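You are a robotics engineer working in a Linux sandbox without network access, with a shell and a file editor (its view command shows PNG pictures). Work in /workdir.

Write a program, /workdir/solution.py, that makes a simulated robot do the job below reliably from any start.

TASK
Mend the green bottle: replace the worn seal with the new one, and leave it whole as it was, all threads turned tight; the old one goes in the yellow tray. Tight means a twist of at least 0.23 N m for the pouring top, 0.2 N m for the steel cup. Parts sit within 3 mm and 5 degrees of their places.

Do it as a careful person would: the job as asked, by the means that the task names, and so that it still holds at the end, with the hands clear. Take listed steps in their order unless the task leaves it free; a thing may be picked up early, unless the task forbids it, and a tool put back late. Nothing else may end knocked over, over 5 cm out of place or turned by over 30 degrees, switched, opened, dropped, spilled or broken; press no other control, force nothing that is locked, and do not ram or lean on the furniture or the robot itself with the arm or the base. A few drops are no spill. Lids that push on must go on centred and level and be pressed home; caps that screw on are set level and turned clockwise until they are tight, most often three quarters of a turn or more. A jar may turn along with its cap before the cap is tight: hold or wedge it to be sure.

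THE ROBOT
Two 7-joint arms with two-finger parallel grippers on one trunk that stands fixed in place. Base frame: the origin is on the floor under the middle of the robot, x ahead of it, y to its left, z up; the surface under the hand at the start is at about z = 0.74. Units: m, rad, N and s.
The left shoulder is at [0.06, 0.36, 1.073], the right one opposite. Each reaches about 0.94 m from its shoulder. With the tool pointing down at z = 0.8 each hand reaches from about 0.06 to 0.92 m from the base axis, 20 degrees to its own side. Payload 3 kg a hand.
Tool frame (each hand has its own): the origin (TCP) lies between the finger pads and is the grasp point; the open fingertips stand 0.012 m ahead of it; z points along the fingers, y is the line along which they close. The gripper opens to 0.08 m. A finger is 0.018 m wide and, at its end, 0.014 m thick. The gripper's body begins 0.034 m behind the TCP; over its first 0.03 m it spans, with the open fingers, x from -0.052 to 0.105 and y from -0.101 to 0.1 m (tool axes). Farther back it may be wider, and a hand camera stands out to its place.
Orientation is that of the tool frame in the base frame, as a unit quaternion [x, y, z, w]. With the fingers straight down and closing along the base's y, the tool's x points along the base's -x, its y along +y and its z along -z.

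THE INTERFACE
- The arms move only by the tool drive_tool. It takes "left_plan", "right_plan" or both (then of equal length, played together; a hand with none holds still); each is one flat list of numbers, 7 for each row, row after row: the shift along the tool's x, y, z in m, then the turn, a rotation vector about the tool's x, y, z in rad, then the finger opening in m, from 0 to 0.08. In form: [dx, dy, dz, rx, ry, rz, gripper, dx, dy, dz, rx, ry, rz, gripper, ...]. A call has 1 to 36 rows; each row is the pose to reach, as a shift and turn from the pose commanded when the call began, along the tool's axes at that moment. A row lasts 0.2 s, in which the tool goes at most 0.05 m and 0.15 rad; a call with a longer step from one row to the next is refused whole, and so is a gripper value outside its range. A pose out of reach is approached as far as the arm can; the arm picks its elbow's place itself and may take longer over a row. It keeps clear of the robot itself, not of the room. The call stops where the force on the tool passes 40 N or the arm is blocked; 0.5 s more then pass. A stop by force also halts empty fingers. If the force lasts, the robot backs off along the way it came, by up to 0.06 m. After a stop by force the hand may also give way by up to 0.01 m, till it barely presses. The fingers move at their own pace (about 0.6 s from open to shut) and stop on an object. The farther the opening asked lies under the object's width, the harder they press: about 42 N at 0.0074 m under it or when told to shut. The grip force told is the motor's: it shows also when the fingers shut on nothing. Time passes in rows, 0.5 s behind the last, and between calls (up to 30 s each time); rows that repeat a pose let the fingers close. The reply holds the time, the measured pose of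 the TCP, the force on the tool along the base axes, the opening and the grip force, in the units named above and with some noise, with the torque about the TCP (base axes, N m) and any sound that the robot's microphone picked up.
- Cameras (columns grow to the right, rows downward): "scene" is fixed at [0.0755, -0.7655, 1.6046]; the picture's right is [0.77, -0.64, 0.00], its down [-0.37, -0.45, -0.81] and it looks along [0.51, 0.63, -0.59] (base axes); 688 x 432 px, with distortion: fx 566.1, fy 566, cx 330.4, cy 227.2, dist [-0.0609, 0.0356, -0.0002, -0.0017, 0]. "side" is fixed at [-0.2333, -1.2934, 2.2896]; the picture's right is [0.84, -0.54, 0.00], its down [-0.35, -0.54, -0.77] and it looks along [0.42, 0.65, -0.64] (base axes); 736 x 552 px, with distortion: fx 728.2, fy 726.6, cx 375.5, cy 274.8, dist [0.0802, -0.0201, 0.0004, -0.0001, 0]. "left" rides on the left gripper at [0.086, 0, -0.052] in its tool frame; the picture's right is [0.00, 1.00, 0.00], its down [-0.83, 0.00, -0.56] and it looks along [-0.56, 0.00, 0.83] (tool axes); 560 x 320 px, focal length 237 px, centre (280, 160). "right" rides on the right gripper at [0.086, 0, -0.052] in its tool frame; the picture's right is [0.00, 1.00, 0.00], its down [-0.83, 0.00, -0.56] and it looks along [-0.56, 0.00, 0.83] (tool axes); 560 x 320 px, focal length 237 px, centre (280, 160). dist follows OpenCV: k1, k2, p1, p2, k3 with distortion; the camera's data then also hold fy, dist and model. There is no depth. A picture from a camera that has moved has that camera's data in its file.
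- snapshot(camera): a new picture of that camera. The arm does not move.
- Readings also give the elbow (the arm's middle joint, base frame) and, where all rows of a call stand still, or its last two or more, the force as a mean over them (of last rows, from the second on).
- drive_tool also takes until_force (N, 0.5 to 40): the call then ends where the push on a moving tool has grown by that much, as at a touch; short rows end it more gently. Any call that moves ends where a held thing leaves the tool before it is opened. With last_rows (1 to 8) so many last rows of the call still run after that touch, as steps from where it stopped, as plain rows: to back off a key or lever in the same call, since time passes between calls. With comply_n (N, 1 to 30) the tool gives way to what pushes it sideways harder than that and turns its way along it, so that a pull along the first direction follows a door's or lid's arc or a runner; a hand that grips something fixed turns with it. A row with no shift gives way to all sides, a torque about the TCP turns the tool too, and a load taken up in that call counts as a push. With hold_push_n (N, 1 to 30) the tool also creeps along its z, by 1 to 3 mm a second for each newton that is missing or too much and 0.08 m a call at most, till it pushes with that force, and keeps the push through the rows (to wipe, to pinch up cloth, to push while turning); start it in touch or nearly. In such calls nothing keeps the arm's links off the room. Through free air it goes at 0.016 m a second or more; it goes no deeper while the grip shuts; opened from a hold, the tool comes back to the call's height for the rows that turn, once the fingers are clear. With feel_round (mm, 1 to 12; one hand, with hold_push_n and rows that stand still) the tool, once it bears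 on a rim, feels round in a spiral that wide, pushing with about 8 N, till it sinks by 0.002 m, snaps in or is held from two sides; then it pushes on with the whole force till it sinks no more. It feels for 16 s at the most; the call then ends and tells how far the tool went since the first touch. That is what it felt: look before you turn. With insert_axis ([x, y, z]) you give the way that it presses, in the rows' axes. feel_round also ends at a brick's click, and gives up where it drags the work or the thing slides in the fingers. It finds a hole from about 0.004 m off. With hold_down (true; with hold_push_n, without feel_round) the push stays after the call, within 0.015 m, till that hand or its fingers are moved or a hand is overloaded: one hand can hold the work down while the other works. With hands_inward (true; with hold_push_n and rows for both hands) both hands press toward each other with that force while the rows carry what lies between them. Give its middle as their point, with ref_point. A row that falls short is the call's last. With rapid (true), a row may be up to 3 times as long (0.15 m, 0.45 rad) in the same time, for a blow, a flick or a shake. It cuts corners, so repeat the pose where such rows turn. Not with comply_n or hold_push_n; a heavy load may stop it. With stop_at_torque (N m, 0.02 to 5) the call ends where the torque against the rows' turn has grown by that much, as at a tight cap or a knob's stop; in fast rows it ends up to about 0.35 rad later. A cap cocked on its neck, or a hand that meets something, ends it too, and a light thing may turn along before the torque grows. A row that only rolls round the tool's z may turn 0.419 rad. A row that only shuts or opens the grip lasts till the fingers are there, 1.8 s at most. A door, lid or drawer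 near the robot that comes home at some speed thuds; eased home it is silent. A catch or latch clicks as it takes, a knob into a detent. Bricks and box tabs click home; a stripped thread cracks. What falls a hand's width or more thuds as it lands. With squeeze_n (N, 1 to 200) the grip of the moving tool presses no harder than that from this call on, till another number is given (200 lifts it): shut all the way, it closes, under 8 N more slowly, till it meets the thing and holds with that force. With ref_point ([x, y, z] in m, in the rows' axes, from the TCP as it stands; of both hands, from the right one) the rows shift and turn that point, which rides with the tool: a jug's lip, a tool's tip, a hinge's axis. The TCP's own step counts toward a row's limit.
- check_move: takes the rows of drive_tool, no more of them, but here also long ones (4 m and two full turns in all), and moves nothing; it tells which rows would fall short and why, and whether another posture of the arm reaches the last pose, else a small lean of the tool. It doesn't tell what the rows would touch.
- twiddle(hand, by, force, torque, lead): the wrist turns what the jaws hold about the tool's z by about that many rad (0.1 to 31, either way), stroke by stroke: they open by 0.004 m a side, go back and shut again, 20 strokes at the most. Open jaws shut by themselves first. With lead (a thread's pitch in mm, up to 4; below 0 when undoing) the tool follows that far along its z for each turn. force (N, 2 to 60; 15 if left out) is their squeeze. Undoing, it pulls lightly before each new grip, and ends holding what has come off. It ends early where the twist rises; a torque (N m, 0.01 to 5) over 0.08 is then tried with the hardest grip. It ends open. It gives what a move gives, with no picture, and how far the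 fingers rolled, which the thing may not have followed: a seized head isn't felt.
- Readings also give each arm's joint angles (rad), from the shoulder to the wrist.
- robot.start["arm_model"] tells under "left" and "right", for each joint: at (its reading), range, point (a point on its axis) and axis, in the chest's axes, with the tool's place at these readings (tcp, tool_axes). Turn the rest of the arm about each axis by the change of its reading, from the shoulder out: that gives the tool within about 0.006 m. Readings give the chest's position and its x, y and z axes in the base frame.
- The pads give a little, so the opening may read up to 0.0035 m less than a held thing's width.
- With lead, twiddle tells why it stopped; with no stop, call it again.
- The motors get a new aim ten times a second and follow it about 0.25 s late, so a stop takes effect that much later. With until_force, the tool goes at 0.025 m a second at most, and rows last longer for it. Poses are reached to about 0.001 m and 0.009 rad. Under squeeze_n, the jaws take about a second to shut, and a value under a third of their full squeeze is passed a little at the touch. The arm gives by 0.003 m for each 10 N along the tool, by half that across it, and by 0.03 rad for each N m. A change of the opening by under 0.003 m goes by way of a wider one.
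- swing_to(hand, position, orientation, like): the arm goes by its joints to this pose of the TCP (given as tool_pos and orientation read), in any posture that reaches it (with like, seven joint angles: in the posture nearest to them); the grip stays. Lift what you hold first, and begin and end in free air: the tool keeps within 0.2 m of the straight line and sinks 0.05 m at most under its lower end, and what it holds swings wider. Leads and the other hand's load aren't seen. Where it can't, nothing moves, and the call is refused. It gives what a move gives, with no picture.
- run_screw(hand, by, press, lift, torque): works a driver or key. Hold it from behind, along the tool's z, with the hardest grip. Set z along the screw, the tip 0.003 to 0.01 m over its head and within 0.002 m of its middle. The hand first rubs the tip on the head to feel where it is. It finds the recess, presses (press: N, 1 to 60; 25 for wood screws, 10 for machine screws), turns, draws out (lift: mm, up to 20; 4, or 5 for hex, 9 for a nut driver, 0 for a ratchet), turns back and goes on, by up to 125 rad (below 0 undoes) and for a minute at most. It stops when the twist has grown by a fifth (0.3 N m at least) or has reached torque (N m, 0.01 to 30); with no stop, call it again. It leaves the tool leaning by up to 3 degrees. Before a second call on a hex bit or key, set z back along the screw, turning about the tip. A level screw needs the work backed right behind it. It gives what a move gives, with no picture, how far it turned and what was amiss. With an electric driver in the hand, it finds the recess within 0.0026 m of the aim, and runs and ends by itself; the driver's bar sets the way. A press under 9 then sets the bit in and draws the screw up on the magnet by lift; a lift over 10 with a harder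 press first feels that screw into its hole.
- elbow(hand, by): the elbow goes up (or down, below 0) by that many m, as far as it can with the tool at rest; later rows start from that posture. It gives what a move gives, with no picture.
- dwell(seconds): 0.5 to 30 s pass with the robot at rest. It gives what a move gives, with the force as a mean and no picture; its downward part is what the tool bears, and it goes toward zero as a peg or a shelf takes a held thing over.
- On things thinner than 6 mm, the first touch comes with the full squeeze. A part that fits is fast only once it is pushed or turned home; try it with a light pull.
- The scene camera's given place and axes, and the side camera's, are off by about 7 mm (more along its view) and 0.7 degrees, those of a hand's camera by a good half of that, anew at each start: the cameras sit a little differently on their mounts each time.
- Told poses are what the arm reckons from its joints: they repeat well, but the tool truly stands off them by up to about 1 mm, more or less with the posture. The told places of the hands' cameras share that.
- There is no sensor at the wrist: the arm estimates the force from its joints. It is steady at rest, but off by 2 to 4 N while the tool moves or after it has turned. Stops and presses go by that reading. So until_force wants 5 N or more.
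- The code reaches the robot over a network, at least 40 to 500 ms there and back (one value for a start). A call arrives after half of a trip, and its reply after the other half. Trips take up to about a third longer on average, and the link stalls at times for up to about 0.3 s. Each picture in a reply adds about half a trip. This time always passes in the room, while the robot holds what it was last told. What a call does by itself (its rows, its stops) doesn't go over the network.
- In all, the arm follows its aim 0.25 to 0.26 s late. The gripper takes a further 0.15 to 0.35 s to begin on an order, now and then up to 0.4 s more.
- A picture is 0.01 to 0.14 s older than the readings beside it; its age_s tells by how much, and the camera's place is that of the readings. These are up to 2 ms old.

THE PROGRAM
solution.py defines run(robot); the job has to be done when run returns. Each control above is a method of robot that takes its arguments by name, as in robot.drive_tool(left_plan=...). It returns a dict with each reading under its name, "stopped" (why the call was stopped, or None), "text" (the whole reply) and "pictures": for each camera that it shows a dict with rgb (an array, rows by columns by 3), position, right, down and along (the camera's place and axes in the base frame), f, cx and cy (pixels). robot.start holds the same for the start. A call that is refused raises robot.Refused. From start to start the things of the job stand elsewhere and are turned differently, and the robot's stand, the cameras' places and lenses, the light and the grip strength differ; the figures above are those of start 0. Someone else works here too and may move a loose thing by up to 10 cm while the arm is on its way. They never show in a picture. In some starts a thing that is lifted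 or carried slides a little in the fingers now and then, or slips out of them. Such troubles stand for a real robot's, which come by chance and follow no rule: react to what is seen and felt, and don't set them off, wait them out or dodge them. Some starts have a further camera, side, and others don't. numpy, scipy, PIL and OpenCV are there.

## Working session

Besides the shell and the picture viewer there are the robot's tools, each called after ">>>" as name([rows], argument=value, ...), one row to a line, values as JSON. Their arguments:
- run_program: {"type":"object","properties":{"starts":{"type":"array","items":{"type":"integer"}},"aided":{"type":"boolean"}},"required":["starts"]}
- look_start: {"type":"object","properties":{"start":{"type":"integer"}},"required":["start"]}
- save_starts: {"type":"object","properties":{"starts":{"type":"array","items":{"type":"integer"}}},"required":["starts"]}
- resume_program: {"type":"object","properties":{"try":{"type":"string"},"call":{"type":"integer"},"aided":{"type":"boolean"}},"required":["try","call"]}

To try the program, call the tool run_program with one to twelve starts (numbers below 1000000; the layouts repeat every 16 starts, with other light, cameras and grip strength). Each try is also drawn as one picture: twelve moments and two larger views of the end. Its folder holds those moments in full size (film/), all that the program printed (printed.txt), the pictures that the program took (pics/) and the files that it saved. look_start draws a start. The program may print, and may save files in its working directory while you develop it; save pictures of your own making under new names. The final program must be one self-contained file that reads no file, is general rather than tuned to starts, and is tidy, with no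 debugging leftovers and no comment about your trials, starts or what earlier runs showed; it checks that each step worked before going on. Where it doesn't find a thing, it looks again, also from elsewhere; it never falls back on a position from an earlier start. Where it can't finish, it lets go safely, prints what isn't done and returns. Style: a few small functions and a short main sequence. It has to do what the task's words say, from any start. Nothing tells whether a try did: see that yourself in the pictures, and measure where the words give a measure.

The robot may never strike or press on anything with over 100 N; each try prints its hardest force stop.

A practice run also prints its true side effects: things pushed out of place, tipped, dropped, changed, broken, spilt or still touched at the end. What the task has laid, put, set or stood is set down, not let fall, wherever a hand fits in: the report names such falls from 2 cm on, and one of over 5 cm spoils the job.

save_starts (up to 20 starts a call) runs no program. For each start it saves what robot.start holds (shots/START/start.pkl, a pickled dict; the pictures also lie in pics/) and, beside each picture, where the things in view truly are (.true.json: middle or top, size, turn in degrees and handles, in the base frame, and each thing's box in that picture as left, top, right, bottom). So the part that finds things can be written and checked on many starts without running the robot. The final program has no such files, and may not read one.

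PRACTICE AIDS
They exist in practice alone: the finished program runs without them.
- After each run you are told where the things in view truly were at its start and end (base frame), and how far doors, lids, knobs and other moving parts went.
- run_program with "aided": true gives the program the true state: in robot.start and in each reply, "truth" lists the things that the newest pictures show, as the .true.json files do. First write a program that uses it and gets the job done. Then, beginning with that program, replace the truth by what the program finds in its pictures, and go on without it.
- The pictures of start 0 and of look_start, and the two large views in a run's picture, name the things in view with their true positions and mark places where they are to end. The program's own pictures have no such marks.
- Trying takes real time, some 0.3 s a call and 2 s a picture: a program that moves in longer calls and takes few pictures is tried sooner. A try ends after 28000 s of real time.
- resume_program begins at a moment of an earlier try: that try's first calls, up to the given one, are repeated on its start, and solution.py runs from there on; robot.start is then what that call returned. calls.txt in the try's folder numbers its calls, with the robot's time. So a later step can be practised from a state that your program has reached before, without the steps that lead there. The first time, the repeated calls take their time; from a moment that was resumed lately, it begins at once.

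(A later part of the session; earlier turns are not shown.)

```bash
cd /workdir && cat build.sh && wc -l src/*.py && cat src/a_sight.py
```

```text
#!/bin/sh
cd /workdir && cat src/a_sight.py src/b_arms.py src/c_job.py > dev/full.py
if [ "$1" = dev ]; then cat dev/full.py dev/hooks.py $2 > solution.py; else cp dev/full.py solution.py; fi
python -m pyflakes dev/full.py 2>/dev/null; python -c "import ast;ast.parse(open('/workdir/solution.py').read())"; wc -l dev/full.py
  303 src/a_sight.py
  187 src/b_arms.py
  604 src/c_job.py
 1094 total
"""Replace the worn seal of the green vacuum bottle.

The right hand holds the bottle from the side while the left one works on it from above. Things are
found with the hand cameras, by laying the edges of their known shapes over the pictures.
A pose is (x, y, z, tilt to x, tilt to y): the middle of a thing's underside and the lean of its axis.
"""
import math
from collections import namedtuple

import cv2
import numpy as np
from scipy.ndimage import binary_erosion
from scipy.spatial.distance import cdist
from scipy.spatial.transform import Rotation

UP = np.array([0.0, 0.0, 1.0])
TABLE = 0.74
RANDOM = np.random.default_rng(0)

# ---------------------------------------------------------------- the things

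# A tint weighs the step in log red, green and blue across an edge, from its right side to its left.
PLAIN, PALE, DARK = (0, 0, 0), (-2.5, 0, 2.5), (-0.7, -0.7, -0.7)
GREEN, RED, BLACK = (-3, 3, 0), (1.5, -1.5, 0), (0.7, -4.3, 2)

# grip: TCP over the underside; seat: underside over the table when in place; tight: twist, N m;
# sure: the least fit that counts as a sighting;
# looks: its edges when upright and, of a cap, on its side from the closed end, from the mouth, and upside down.
Shape = namedtuple("Shape", "name radius height grip seat tight sure looks")
Shape.__hash__ = lambda shape: hash(shape.name)


def arc(radius, height, first, last, tint=PLAIN):
    """An edge round the axis, in quarter turns: 0 faces the camera, 1 and -1 lie on the outline.

    Heights are counted toward the end that is nearer to the camera.
    """
    return [(radius, height, height, first, last, tint)]


def sides(radius, low, high, tint=PLAIN):
    return [(radius, low, high, 1, 1, tint), (radius, high, low, -1, -1, tint)]


def ring(tint):
    return (arc(0.0262, 0.01, 1, 3, tint) + arc(0.0262, 0, -0.9, 0.9, tint) + arc(0.0262, 0.01, -1, 1)
            + arc(0.021, 0.01, 0.9, -0.9, tint) + arc(0.021, 0, 2.6, 1.4, tint) + arc(0.021, 0.01, 1, 3))


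TOP_FACE = (arc(0.026, 0, -0.9, 0.9, BLACK) + sides(0.026, 0.002, 0.022, BLACK) + arc(0.026, 0.024, -1, 1)
            + arc(0.023, 0.027, 1.3, 2.7, BLACK) + arc(0.023, 0.027, -1, 1)
            + arc(0.0092, 0.027, -1, 1, RED) + arc(0.0092, 0.03, 1, 3, RED) + arc(0.0092, 0.03, -1, 1))
TOP_MOUTH = (arc(0.026, 0.006, -1, 1, BLACK) + sides(0.026, 0.006, 0.03, BLACK) + arc(0.026, 0.03, 1, 3, BLACK)
             + arc(0.026, 0.03, -1, 1) + arc(0.0205, 0.03, -1, 1) + arc(0.0205, 0.03, 1, 3))
CUP_FACE = (arc(0.03, 0, -0.9, 0.9) + sides(0.03, 0.004, 0.044) + arc(0.03, 0.0477, -1, 1, PALE)
            + arc(0.0271, 0.051, 1.2, 2.8, PALE) + arc(0.0271, 0.051, -1, 1))
CUP_MOUTH = (arc(0.03, 0.003, -1, 1) + sides(0.03, 0.003, 0.047) + arc(0.03, 0.051, -1, 1, PALE)
             + arc(0.03, 0.051, 1, 3, PALE) + arc(0.027, 0.051, -1, 1) + arc(0.027, 0.051, 1, 3))
CUP_WALL = arc(0.03, 0.001, -0.75, 0.75, PALE) + sides(0.0275, 0.008, 0.043, PALE)

NEW_SEAL = Shape("new seal", 0.026, 0.01, 0.014, 0.115, 0, 0.42, [ring(PALE)])
WORN_SEAL = Shape("worn seal", 0.026, 0.01, 0.014, 0.115, 0, 0.42, [ring(DARK)])
TOP = Shape("pouring top", 0.026, 0.03, 0.019, 0.125, 0.23, 0.57, [TOP_FACE, TOP_FACE, TOP_MOUTH, TOP_MOUTH])
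CUP = Shape("steel cup", 0.03, 0.051, 0.034, 0.115, 0.2, 0.35, [
    CUP_FACE, CUP_WALL + arc(0.028, 0.0505, 0.7, -0.7, PALE) + arc(0.028, 0.0505, 1, 3),
    CUP_WALL + arc(0.0275, 0.051, 1.3, 2.7, PALE) + arc(0.0275, 0.051, -0.9, 0.9, DARK), CUP_MOUTH])
NECK = Shape("neck", 0.02, 0.022, 0, 0.115, 0, 0.55, [
    arc(0.0158, 0.022, -1, 1, DARK) + arc(0.0158, 0.022, 1, 3, DARK) + arc(0.02, 0.0205, -1, 1)])
BOTTLE = Shape("bottle", 0.03, 0.166, 0.06, 0, 0, 0.42, [
    arc(0.028, 0.008, -0.9, 0.9, GREEN) + sides(0.028, 0.01, 0.105, GREEN) + arc(0.03, 0.108, 0.9, -0.9, GREEN)])
TRAY_SIZE, TRAY_RIM, TRAY_FLOOR = (0.1, 0.12), 0.022, 0.004

# The ends of a finger pad's edges, from the middle of its face; the first four have it on their left.
PAD_EDGES = np.array([
    [(9, 8.5, 9.6), (9, 0, 9.6)], [(9, 9.4, -4), (9, 9.4, 8.5)], [(-9, 0.33, 0), (-9, 0.33, -5)],
    [(-7, 8.65, -5.3), (7, 8.65, -5.3)], [(9, 1, -5.3), (9, 8, -5.3)], [(9, 14.5, -4), (9, 14.5, 8)],
    [(-9, 1, -5.3), (-9, 8, -5.3)]]) / 1000


def at(point, z):
    return np.array([point[0], point[1], z], float)


def upright(point, z):
    return np.array([point[0], point[1], z, 0, 0], float)


def apart(a, b):
    return math.hypot(a[0] - b[0], a[1] - b[1])


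def tilt(pose):
    return math.degrees(math.hypot(*pose[3:]))


def axis_of(poses):
    angle = np.linalg.norm(poses[..., 3:], axis=-1, keepdims=True)
    return np.concatenate([poses[..., 3:] * np.sinc(angle / math.pi), np.cos(angle)], axis=-1)


def heading(angle):
    return np.array([math.cos(angle), math.sin(angle), 0.0])


def unit(vectors):
    return vectors / (np.linalg.norm(vectors, axis=-1, keepdims=True) + 1e-9)


def grid(*ticks):
    return np.stack(np.meshgrid(*ticks, indexing="ij"), axis=-1)


def middle_of(shape, poses):
    return poses[..., :3] + axis_of(poses) * shape.height / 2


def tumbled(shape, pose):
    """Whether this is a cap on its side or upside down."""
    return shape.tight > 0 and tilt(pose) > 45


def lies_of(shape, fallen):
    """The last three numbers of the poses that a thing may rest in; once fallen, it may lean or be upset."""
    def leaning(height, lean, count, step):
        return [(TABLE + height, *lean * heading(step * number)[:2]) for number in range(count)]

    lies = [(TABLE, 0, 0)]
    if fallen and shape.tight:
        lies += leaning(shape.radius, math.pi / 2, 12, math.pi / 6) + [(TABLE + shape.height, math.pi, 0)]
    elif fallen and shape is not BOTTLE:
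        lies += [(TABLE + TRAY_RIM, 0, 0)]
        for lean in (0.65, 1.45):
            lies += leaning(shape.radius * math.sin(lean), lean, 8, math.pi / 4)
    return lies


# ---------------------------------------------------------------- seeing

class View:
    """A picture with the place and axes (right, down, along) of its camera."""

    def __init__(self, picture, eye, axes):
        self.eye, self.axes, self.focal = eye, axes, picture["f"]
        self.centre = np.float32([picture["cx"], picture["cy"]]) - 0.5
        rgb = cv2.GaussianBlur(picture["rgb"].astype(np.float32), (0, 0), 0.8) + 6
        self.logs = np.log(rgb)
        self.shade = rgb / cv2.GaussianBlur(rgb.mean(axis=2), (0, 0), 15)[..., None]

    def project(self, points):
        local = ((points - self.eye) @ self.axes.T).astype(np.float32)
        scale = self.focal / np.maximum(local[..., 2:], 0.005)
        return local[..., :2] * scale + self.centre, scale

    def sample(self, image, pixels):
        rows = pixels.reshape(len(pixels), -1, 2)
        values = cv2.remap(image, rows, None, cv2.INTER_LINEAR, borderValue=(math.nan,) * 3)
        return values.reshape(pixels.shape[:-1] + image.shape[2:])

    def hues(self, points):
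        """Log red over green and green over blue at these points, less those of the table's wood."""
        hues = self.logs[..., :2] - self.logs[..., 1:]
        woody = np.all((hues > (0.08, 0.2)) & (hues < (0.7, 1.0)), axis=2)
        wood = np.median(hues[woody], axis=0) if woody.any() else np.float32(math.nan)
        return self.sample(hues - wood, self.project(points)[0])

    def _steps(self, image, curves, reach):
        pixels, scale = self.project(curves)
        along = np.gradient(pixels, axis=-2)
        across = unit(along)[..., ::-1] * np.float32([1, -1]) * np.maximum(reach * scale, 1)
        steps = self.sample(image, pixels + across) - self.sample(image, pixels - across)
        weight = np.linalg.norm(along, axis=-1) ** 0.5
        return np.nan_to_num(steps), weight / (weight.sum(axis=(1, 2), keepdims=True) + 1e-9)

    def likeness(self, curves, tints, reach):
        """For each set of curves: how well the colours on their two sides fit the tints, up to 1."""
        tinted = tints.any(axis=1)
        steps, share = self._steps(self.logs, curves[:, tinted], reach)
        match = np.einsum("ncpk,ck->ncp", steps, tints[tinted].astype(np.float32))
        return (np.clip(match, -1, 1) * share).sum(axis=(1, 2))

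    def sharpness(self, curves, reach=0):
        """For each set of curves: how much of them lies on edges of the picture, up to 1."""
        steps, share = self._steps(self.shade, curves, reach)
        return (np.tanh(np.linalg.norm(steps, axis=-1) / 0.4) * share).sum(axis=(1, 2))

    def fit(self, draw, guess, spread, tints=None):
        """Cross-entropy search, coarse to fine, for the numbers that draw() turns into the best curves."""
        cover = spread.T @ spread
        for count, blur in [(5000, 1), (1500, 0.7), (800, 0.5), (500, 0.35)] + [(300, 0)] * 7:
            trials = RANDOM.multivariate_normal(guess, cover, count)
            curves = draw(trials)
            if blur and tints is not None:
                score = self.sharpness(curves, 0.002 * blur) + self.likeness(curves, tints, 0.002 * blur)
            else:
                score = self.sharpness(curves, 0.001 * blur)
            best = trials[np.argsort(score)[-30:]]
            guess, cover = best.mean(axis=0), 1.2 * np.cov(best.T) + 0.2 * cover
        return guess


def look_of(shape, poses, eye):
    """Which of its looks a thing shows to the eye at each pose."""
    axis = axis_of(poses)
    from_mouth = np.sum(axis * (eye - middle_of(shape, poses)), axis=-1) < 0
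    return np.where(abs(axis[..., 2]) < 0.7, 1 + from_mouth, 3 * from_mouth) % len(shape.looks)


def edges_of(shape, look):
    """The figures of the edges of a look, and their tints."""
    return np.array([edge[:5] for edge in shape.looks[look]]), np.array([edge[5] for edge in shape.looks[look]])


def draw_shape(shape, edges, poses, eye, count=15):
    """The shape's edges at each pose, as seen from the eye: points by pose, edge and place along it."""
    radius, low, high, first, last = (edges - np.array([0, 1, 1, 0, 0]) * shape.height / 2).T
    axis, middle = axis_of(poses), middle_of(shape, poses)
    axis *= np.sign(np.sum(axis * (eye - middle), axis=1, keepdims=True))
    sideways = np.cross(axis, eye - middle)
    frames = np.stack([np.cross(unit(sideways), axis), unit(sideways), axis], axis=1)
    beyond = np.arcsin(np.minimum(radius / (np.linalg.norm(sideways, axis=1)[:, None] + 1e-9), 1))
    angle = np.linspace(first, last, count, axis=1) * math.pi / 2
    angle = (angle - beyond[..., None] * np.sin(angle)).astype(np.float32)
    local = np.stack([radius[:, None] * np.cos(angle), radius[:, None] * np.sin(angle),
                      np.broadcast_to(np.linspace(low, high, count, axis=1), angle.shape)], axis=-1)
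    return local @ frames[:, None] + middle[:, None, None]


def spot(shape, views, xs, ys, lie, taken):
    """The pose on this grid, away from taken places, that looks most like the shape; and its score."""
    poses = grid(xs, ys, *lie).reshape(len(xs), len(ys), 5)
    maps = []
    for view in views:
        looks, scores = look_of(shape, poses, view.eye), np.zeros(poses.shape[:2])
        for look in np.unique(looks):
            edges, tints = edges_of(shape, look)
            scores[looks == look] = np.concatenate([
                view.likeness(draw_shape(shape, edges, batch, view.eye, 7), tints, 0.0025)
                for batch in np.array_split(poses[looks == look], 1 + np.sum(looks == look) // 500)])
        if tilt(poses[0, 0]) > 20 and not shape.tight:      # seen edge-on, a ring would fit any line
            scores *= unit(view.eye - poses[..., :3]) @ axis_of(poses[0, 0]) > 0.55
        maps.append(cv2.GaussianBlur(cv2.dilate(scores, np.ones((3, 3))), (3, 3), 0.5))
    scores = np.sort(maps, axis=0)[-2:].mean(axis=0)
    for place in taken:
        scores[np.hypot(xs[:, None] - place[0], ys - place[1]) < 0.04] = -1
    return poses.reshape(-1, 5)[scores.argmax()], scores.max()


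def measure(shape, view, guess, rise=0.003, lean=0.08):
    """The pose near the guess that fits the view best, and how well it fits, up to 1."""
    edges, tints = edges_of(shape, look_of(shape, guess, view.eye))

    def draw(poses):
        if tumbled(shape, guess):       # it rests on its side or its end, so only its bearing is open
            poses[:, 2], poses[:, 3:] = guess[2], unit(poses[:, 3:]) * np.linalg.norm(guess[3:])
        return draw_shape(shape, edges, poses, view.eye)

    pose = view.fit(draw, guess, np.diag([0.004, 0.004, rise, lean, lean]), tints)
    curves = draw(pose[None])
    return pose, (view.likeness(curves, tints, 0.0015)[0] + view.sharpness(curves)[0]) / 2


def calibrate(picture, eye, axes, opening):
    """How far a hand camera sits off its told mount (x, y, z, roll), from where it sees the finger pads."""
    pad = np.linspace(PAD_EDGES[:, 0], PAD_EDGES[:, 1], 9, axis=1) + (0, opening / 2, 0)
    pads = np.concatenate([pad, pad[:, ::-1] * (1, -1, 1)])

    def draw(errors):
        rolls = Rotation.from_rotvec(errors[:, 3:] * axes[2]).as_matrix()
        return (pads - eye - errors[:, None, None, :3]) @ rolls[:, None] + eye

    tints = np.array(([DARK] * 4 + [PLAIN] * 3) * 2)
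    return View(picture, eye, axes).fit(draw, np.zeros(4), np.diag([0.005, 0.004, 0.005, 0.005]), tints)


def find_tray(views):
    """The corners of the tray's rim: the yellow patch that is most nearly an oblong of its size."""
    cells = grid(np.arange(0.3, 1.0, 0.002), np.arange(-0.7, 0.7, 0.002), [TABLE + TRAY_RIM])[:, :, 0]
    best, corners = 0.3, None
    for view in views:
        hues = view.hues(cells)
        yellow = (hues[..., 1] - hues[..., 0] > 0.3) & (hues[..., 0] > -0.4) & (hues[..., 1] > 0.1)
        yellow = cv2.morphologyEx(yellow.astype(np.uint8), cv2.MORPH_OPEN, np.ones((3, 3)))
        for patch in cv2.findContours(yellow, cv2.RETR_EXTERNAL, cv2.CHAIN_APPROX_SIMPLE)[0]:
            box = cv2.minAreaRect(patch)
            misfit = np.abs(np.sort(box[1]) * 0.002 / TRAY_SIZE - 1).sum()
            misfit += 2 * (1 - cv2.contourArea(patch) / max(np.prod(box[1]), 1))
            if misfit < best:
                best, corners = misfit, cells[0, 0] + np.pad(cv2.boxPoints(box)[:, ::-1] * 0.002, ((0, 0), (0, 1)))
    return corners


def map_table(views):
    """Places with bare wood all round them, and points on whatever else stands on the table.

    What no two views show as wood is taken to be solid, rising from its near edge like a heap or an easel.
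    """
    cells = grid(np.arange(0.3, 1.05, 0.01), np.arange(-0.7, 0.7, 0.01), TABLE + np.arange(0.005, 0.25, 0.015))
    strangeness = np.array([np.linalg.norm(view.hues(cells), axis=-1) for view in views])
    bare = (strangeness < 0.2).sum(axis=0) >= 2
    solid = ~bare & ((strangeness >= 0.2).sum(axis=0) >= 2)
    for layer in range(1, solid.shape[2]):
        solid[..., layer] &= solid[..., layer - 1] & np.pad(solid[:-1, :, layer - 1], ((1, 0), (0, 0)))
    return cells[:, :, 0][binary_erosion(bare[..., 0], iterations=6)], cells[solid & ~binary_erosion(solid)]
```

```bash
cd /workdir && cat src/b_arms.py
```

```text
# ---------------------------------------------------------------- the arms

OPEN, TRAVEL_HEIGHT, LOOKOUT_HEIGHT = 0.08, TABLE + 0.22, TABLE + 0.34
CAMERA_EYE = np.array([0.0863, 0, -0.0522])
CAMERA_AXES = np.array([[0, 1, 0], [-0.8271, 0, -0.5621], [-0.5621, 0, 0.8271]])

# Balls (x, y, z, radius) that fill a finger, from the middle of its pad, and the rest of the hand.
FINGER = np.array([(0, 8, 4, 8), (0, 9, -8, 10), (0, 12, -22, 13)]) / 1000
BODY = np.array([(0, y, -67, 33) for y in range(-70, 71, 35)] + [(0, y, -52, 19) for y in range(-84, 85, 28)]
                + [(-34, 0, -68, 22), (55, 0, -75, 15), (86, 0, -56, 24), (0, 0, -130, 62), (0, 0, -200, 55)]) / 1000


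class Mishap(Exception):
    """A step went wrong; it can be tried again."""


def aim_at(point, yaw=0.0, lean=0.0):
    """An aim is (x, y, z, lean, roll, yaw); its angles are 0 with the fingers down, closing along y."""
    return np.array([*point[:3], lean, 0, yaw], float)


def turn_of(aim):
    return Rotation.from_euler("yxz", [math.pi - aim[3], aim[4], aim[5]])


def shifted(aim, shift):
    return aim + np.pad(shift, (0, 3))


def backed(aim, distance):
    return shifted(aim, turn_of(aim).apply([0, 0, -distance]))


def raised(aim):
    return shifted(aim, max(TRAVEL_HEIGHT - aim[2], 0) * UP)


def balls(points, radius):
    points = np.reshape(points, (-1, 3))
    return np.column_stack([points, np.full(len(points), radius)])


def gap_between(these, those):
    return (cdist(these[:, :3], those[:, :3]) - these[:, 3:] - those[:, 3]).min()


class Hand:
    """One arm with its gripper and camera. Both hands share the robot's latest readings."""

    def __init__(self, robot, readings, name, side):
        self.robot, self.readings, self.name, self.side = robot, readings, name, side
        self.shoulder = np.array([0.06, 0.36 * side, 1.073])
        self.eye, self.axes = CAMERA_EYE, CAMERA_AXES
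        self.opening, self.yaw = OPEN, 0.0
        self.load, self.level = None, 0.0       # what it holds, and the lean at which that is level, if any

    def call(self, control, **arguments):
        """Use one of the robot's controls; returns why it was stopped, if it was."""
        try:
            self.readings.update(getattr(self.robot, control)(**arguments))
        except self.robot.Refused as refusal:
            raise Mishap(f"{control} was refused: {refusal}") from refusal
        return self.readings["stopped"]

    def read(self, key):
        return np.array(self.readings[f"{self.name}_{key}"])

    def aim(self):
        """Where the hand is; its yaw is counted on from the last one, through half turns too."""
        pitch, roll, yaw = Rotation.from_quat(self.read("orientation")).as_euler("yxz")
        self.yaw += math.remainder(yaw - self.yaw, math.tau)
        return np.array([*self.read("tool_pos"), math.remainder(math.pi - pitch, math.tau), roll, self.yaw])

    def go(self, *aims, step=0.045, turn=0.13, **options):
        """Move straight from aim to aim; tells whether a stop that was asked for ended the move."""
        rows = [self.aim()]
        for aim in aims:
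            change = aim - rows[-1]
            count = math.ceil(max(np.linalg.norm(change[:3]) / step, np.linalg.norm(change[3:]) / turn, 1))
            rows.extend(np.linspace(rows[-1], aim, count + 1)[1:])
        for first in range(1, len(rows), 24):
            here = self.aim()
            into_tool = turn_of(here).inv()
            plan = [float(number) for row in rows[first:first + 24] for number in (
                *into_tool.apply(row[:3] - here[:3]), *(into_tool * turn_of(row)).as_rotvec(), self.opening)]
            stopped = self.call("drive_tool", **{f"{self.name}_plan": plan}, **options)
            asked = options.keys() & {"until_force", "stop_at_torque", "feel_round"}
            if stopped and (not asked or "left the tool" in stopped):
                raise Mishap(f"the {self.name} hand was stopped: {stopped}")
            if stopped:
                return True
        return False

    def travel(self, aim):
        """Go up, over the things on the table, and down to the aim."""
        self.go(raised(self.aim()), raised(aim), aim)
        if np.linalg.norm((self.aim() - aim)[:3]) > 0.015:
            raise Mishap(f"the {self.name} hand didn't get where it was sent")

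    def park(self):
        self.travel(aim_at((0.42, 0.5 * self.side, LOOKOUT_HEIGHT)))

    def swing(self, aim, posture):
        stopped = self.call("swing_to", hand=self.name, position=aim[:3].tolist(),
                            orientation=turn_of(aim).as_quat().tolist(), like=list(posture))
        self.yaw = aim[5]
        if stopped:
            raise Mishap(f"the {self.name} arm was stopped: {stopped}")

    def open(self, opening=OPEN):
        self.opening, self.load, self.level = opening, None, 0.0
        self.go(self.aim(), squeeze_n=200)

    def grip(self, shape, squeeze):
        """Shut the fingers; tells whether they met something as wide as the shape."""
        self.opening = 0.0
        self.go(self.aim(), squeeze_n=squeeze)
        return self.holds(shape)

    def holds(self, shape):
        return -0.007 < self.read("grip_width") - 2 * shape.radius < 0.003

    def shoot(self):
        self.call("dwell", seconds=0.5)
        self.call("snapshot", camera=self.name)
        return self.readings["pictures"][self.name], self.aim()

    def view(self, picture, aim):
        return View(picture, aim[:3] + turn_of(aim).apply(self.eye), turn_of(aim).apply(self.axes))

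    def look(self):
        return self.view(*self.shoot())

    def look_round(self, ahead, aside):
        """Views of the table from a row of places over it; they also serve to calibrate the camera."""
        self.open()
        shots = []
        for farther, lean in ((0, 0), (0.12, -0.15), (0.28, -0.3)):
            self.travel(aim_at((ahead + farther, aside * self.side, LOOKOUT_HEIGHT), lean=lean))
            shots.append(self.shoot())
        self.park()
        error = np.median([calibrate(picture, CAMERA_EYE, CAMERA_AXES, OPEN) for picture, _ in shots], axis=0)
        self.eye = CAMERA_EYE + error[:3]
        self.axes = Rotation.from_rotvec(error[3] * CAMERA_AXES[2]).apply(CAMERA_AXES)
        return [self.view(*shot) for shot in shots]

    def see_load(self):
        """The pose of the part in the fingers, which may have slid or swung between them."""
        view, here = self.look(), self.aim()
        x, y = heading(here[5])[:2], heading(here[5] + math.pi / 2)[:2]
        spread = np.array([[*0.002 * x, 0, 0, 0], [*0.0004 * y, 0, 0, 0], [0, 0, 0.005, 0, 0],
                           [0, 0, 0, *0.1 * x], [0, 0, 0, *0.02 * y]])
        guess = np.array([*here[:2], here[2] - self.load.grip - 0.002, *(self.level - here[3]) * x])
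        edges, _ = edges_of(self.load, 0)
        return view.fit(lambda poses: draw_shape(self.load, edges, poses, view.eye), guess, spread)

    def bearing(self, point):
        return math.atan2(point[1] - self.shoulder[1], point[0] - self.shoulder[0])

    def wrist(self, aim):
        along = turn_of(aim).apply(UP)
        flange = aim[:3] - 0.207 * along
        return flange + 0.088 * unit(np.cross(np.cross(along, self.shoulder - flange), along))

    def reaches(self, aim):
        return 0.22 < np.linalg.norm(self.wrist(aim) - self.shoulder) < 0.712

    def bulk(self, aim, opening):
        """Balls that fill the fingers, the hand and the forearm at this aim."""
        finger = FINGER + (0, opening / 2, 0, 0)
        hand = np.vstack([finger, finger * (1, -1, 1, 1), BODY])
        hand[:, :3] = turn_of(aim).apply(hand[:, :3]) + aim[:3]
        wrist = self.wrist(aim)
        back = unit(self.shoulder - wrist)
        inward = self.side * unit(np.cross(back, turn_of(aim).apply(UP)))
        forearm = wrist + grid(np.arange(0, 0.25, 0.05), [0, 0.04, 0.085]) @ [back, inward]
        return np.vstack([hand, balls(forearm, 0.052)])

    def clearance(self, aims, opening, obstacles):
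        """The least gap to the obstacles at these aims; none where out of reach or too near the table."""
        if not all(self.reaches(aim) for aim in aims):
            return 0
        bulks = np.array([self.bulk(aim, opening) for aim in aims])
        body = bulks[:, 2 * len(FINGER):]
        return gap_between(np.vstack(bulks), obstacles) if (body[..., 2] - body[..., 3]).min() > TABLE + 0.004 else 0
```

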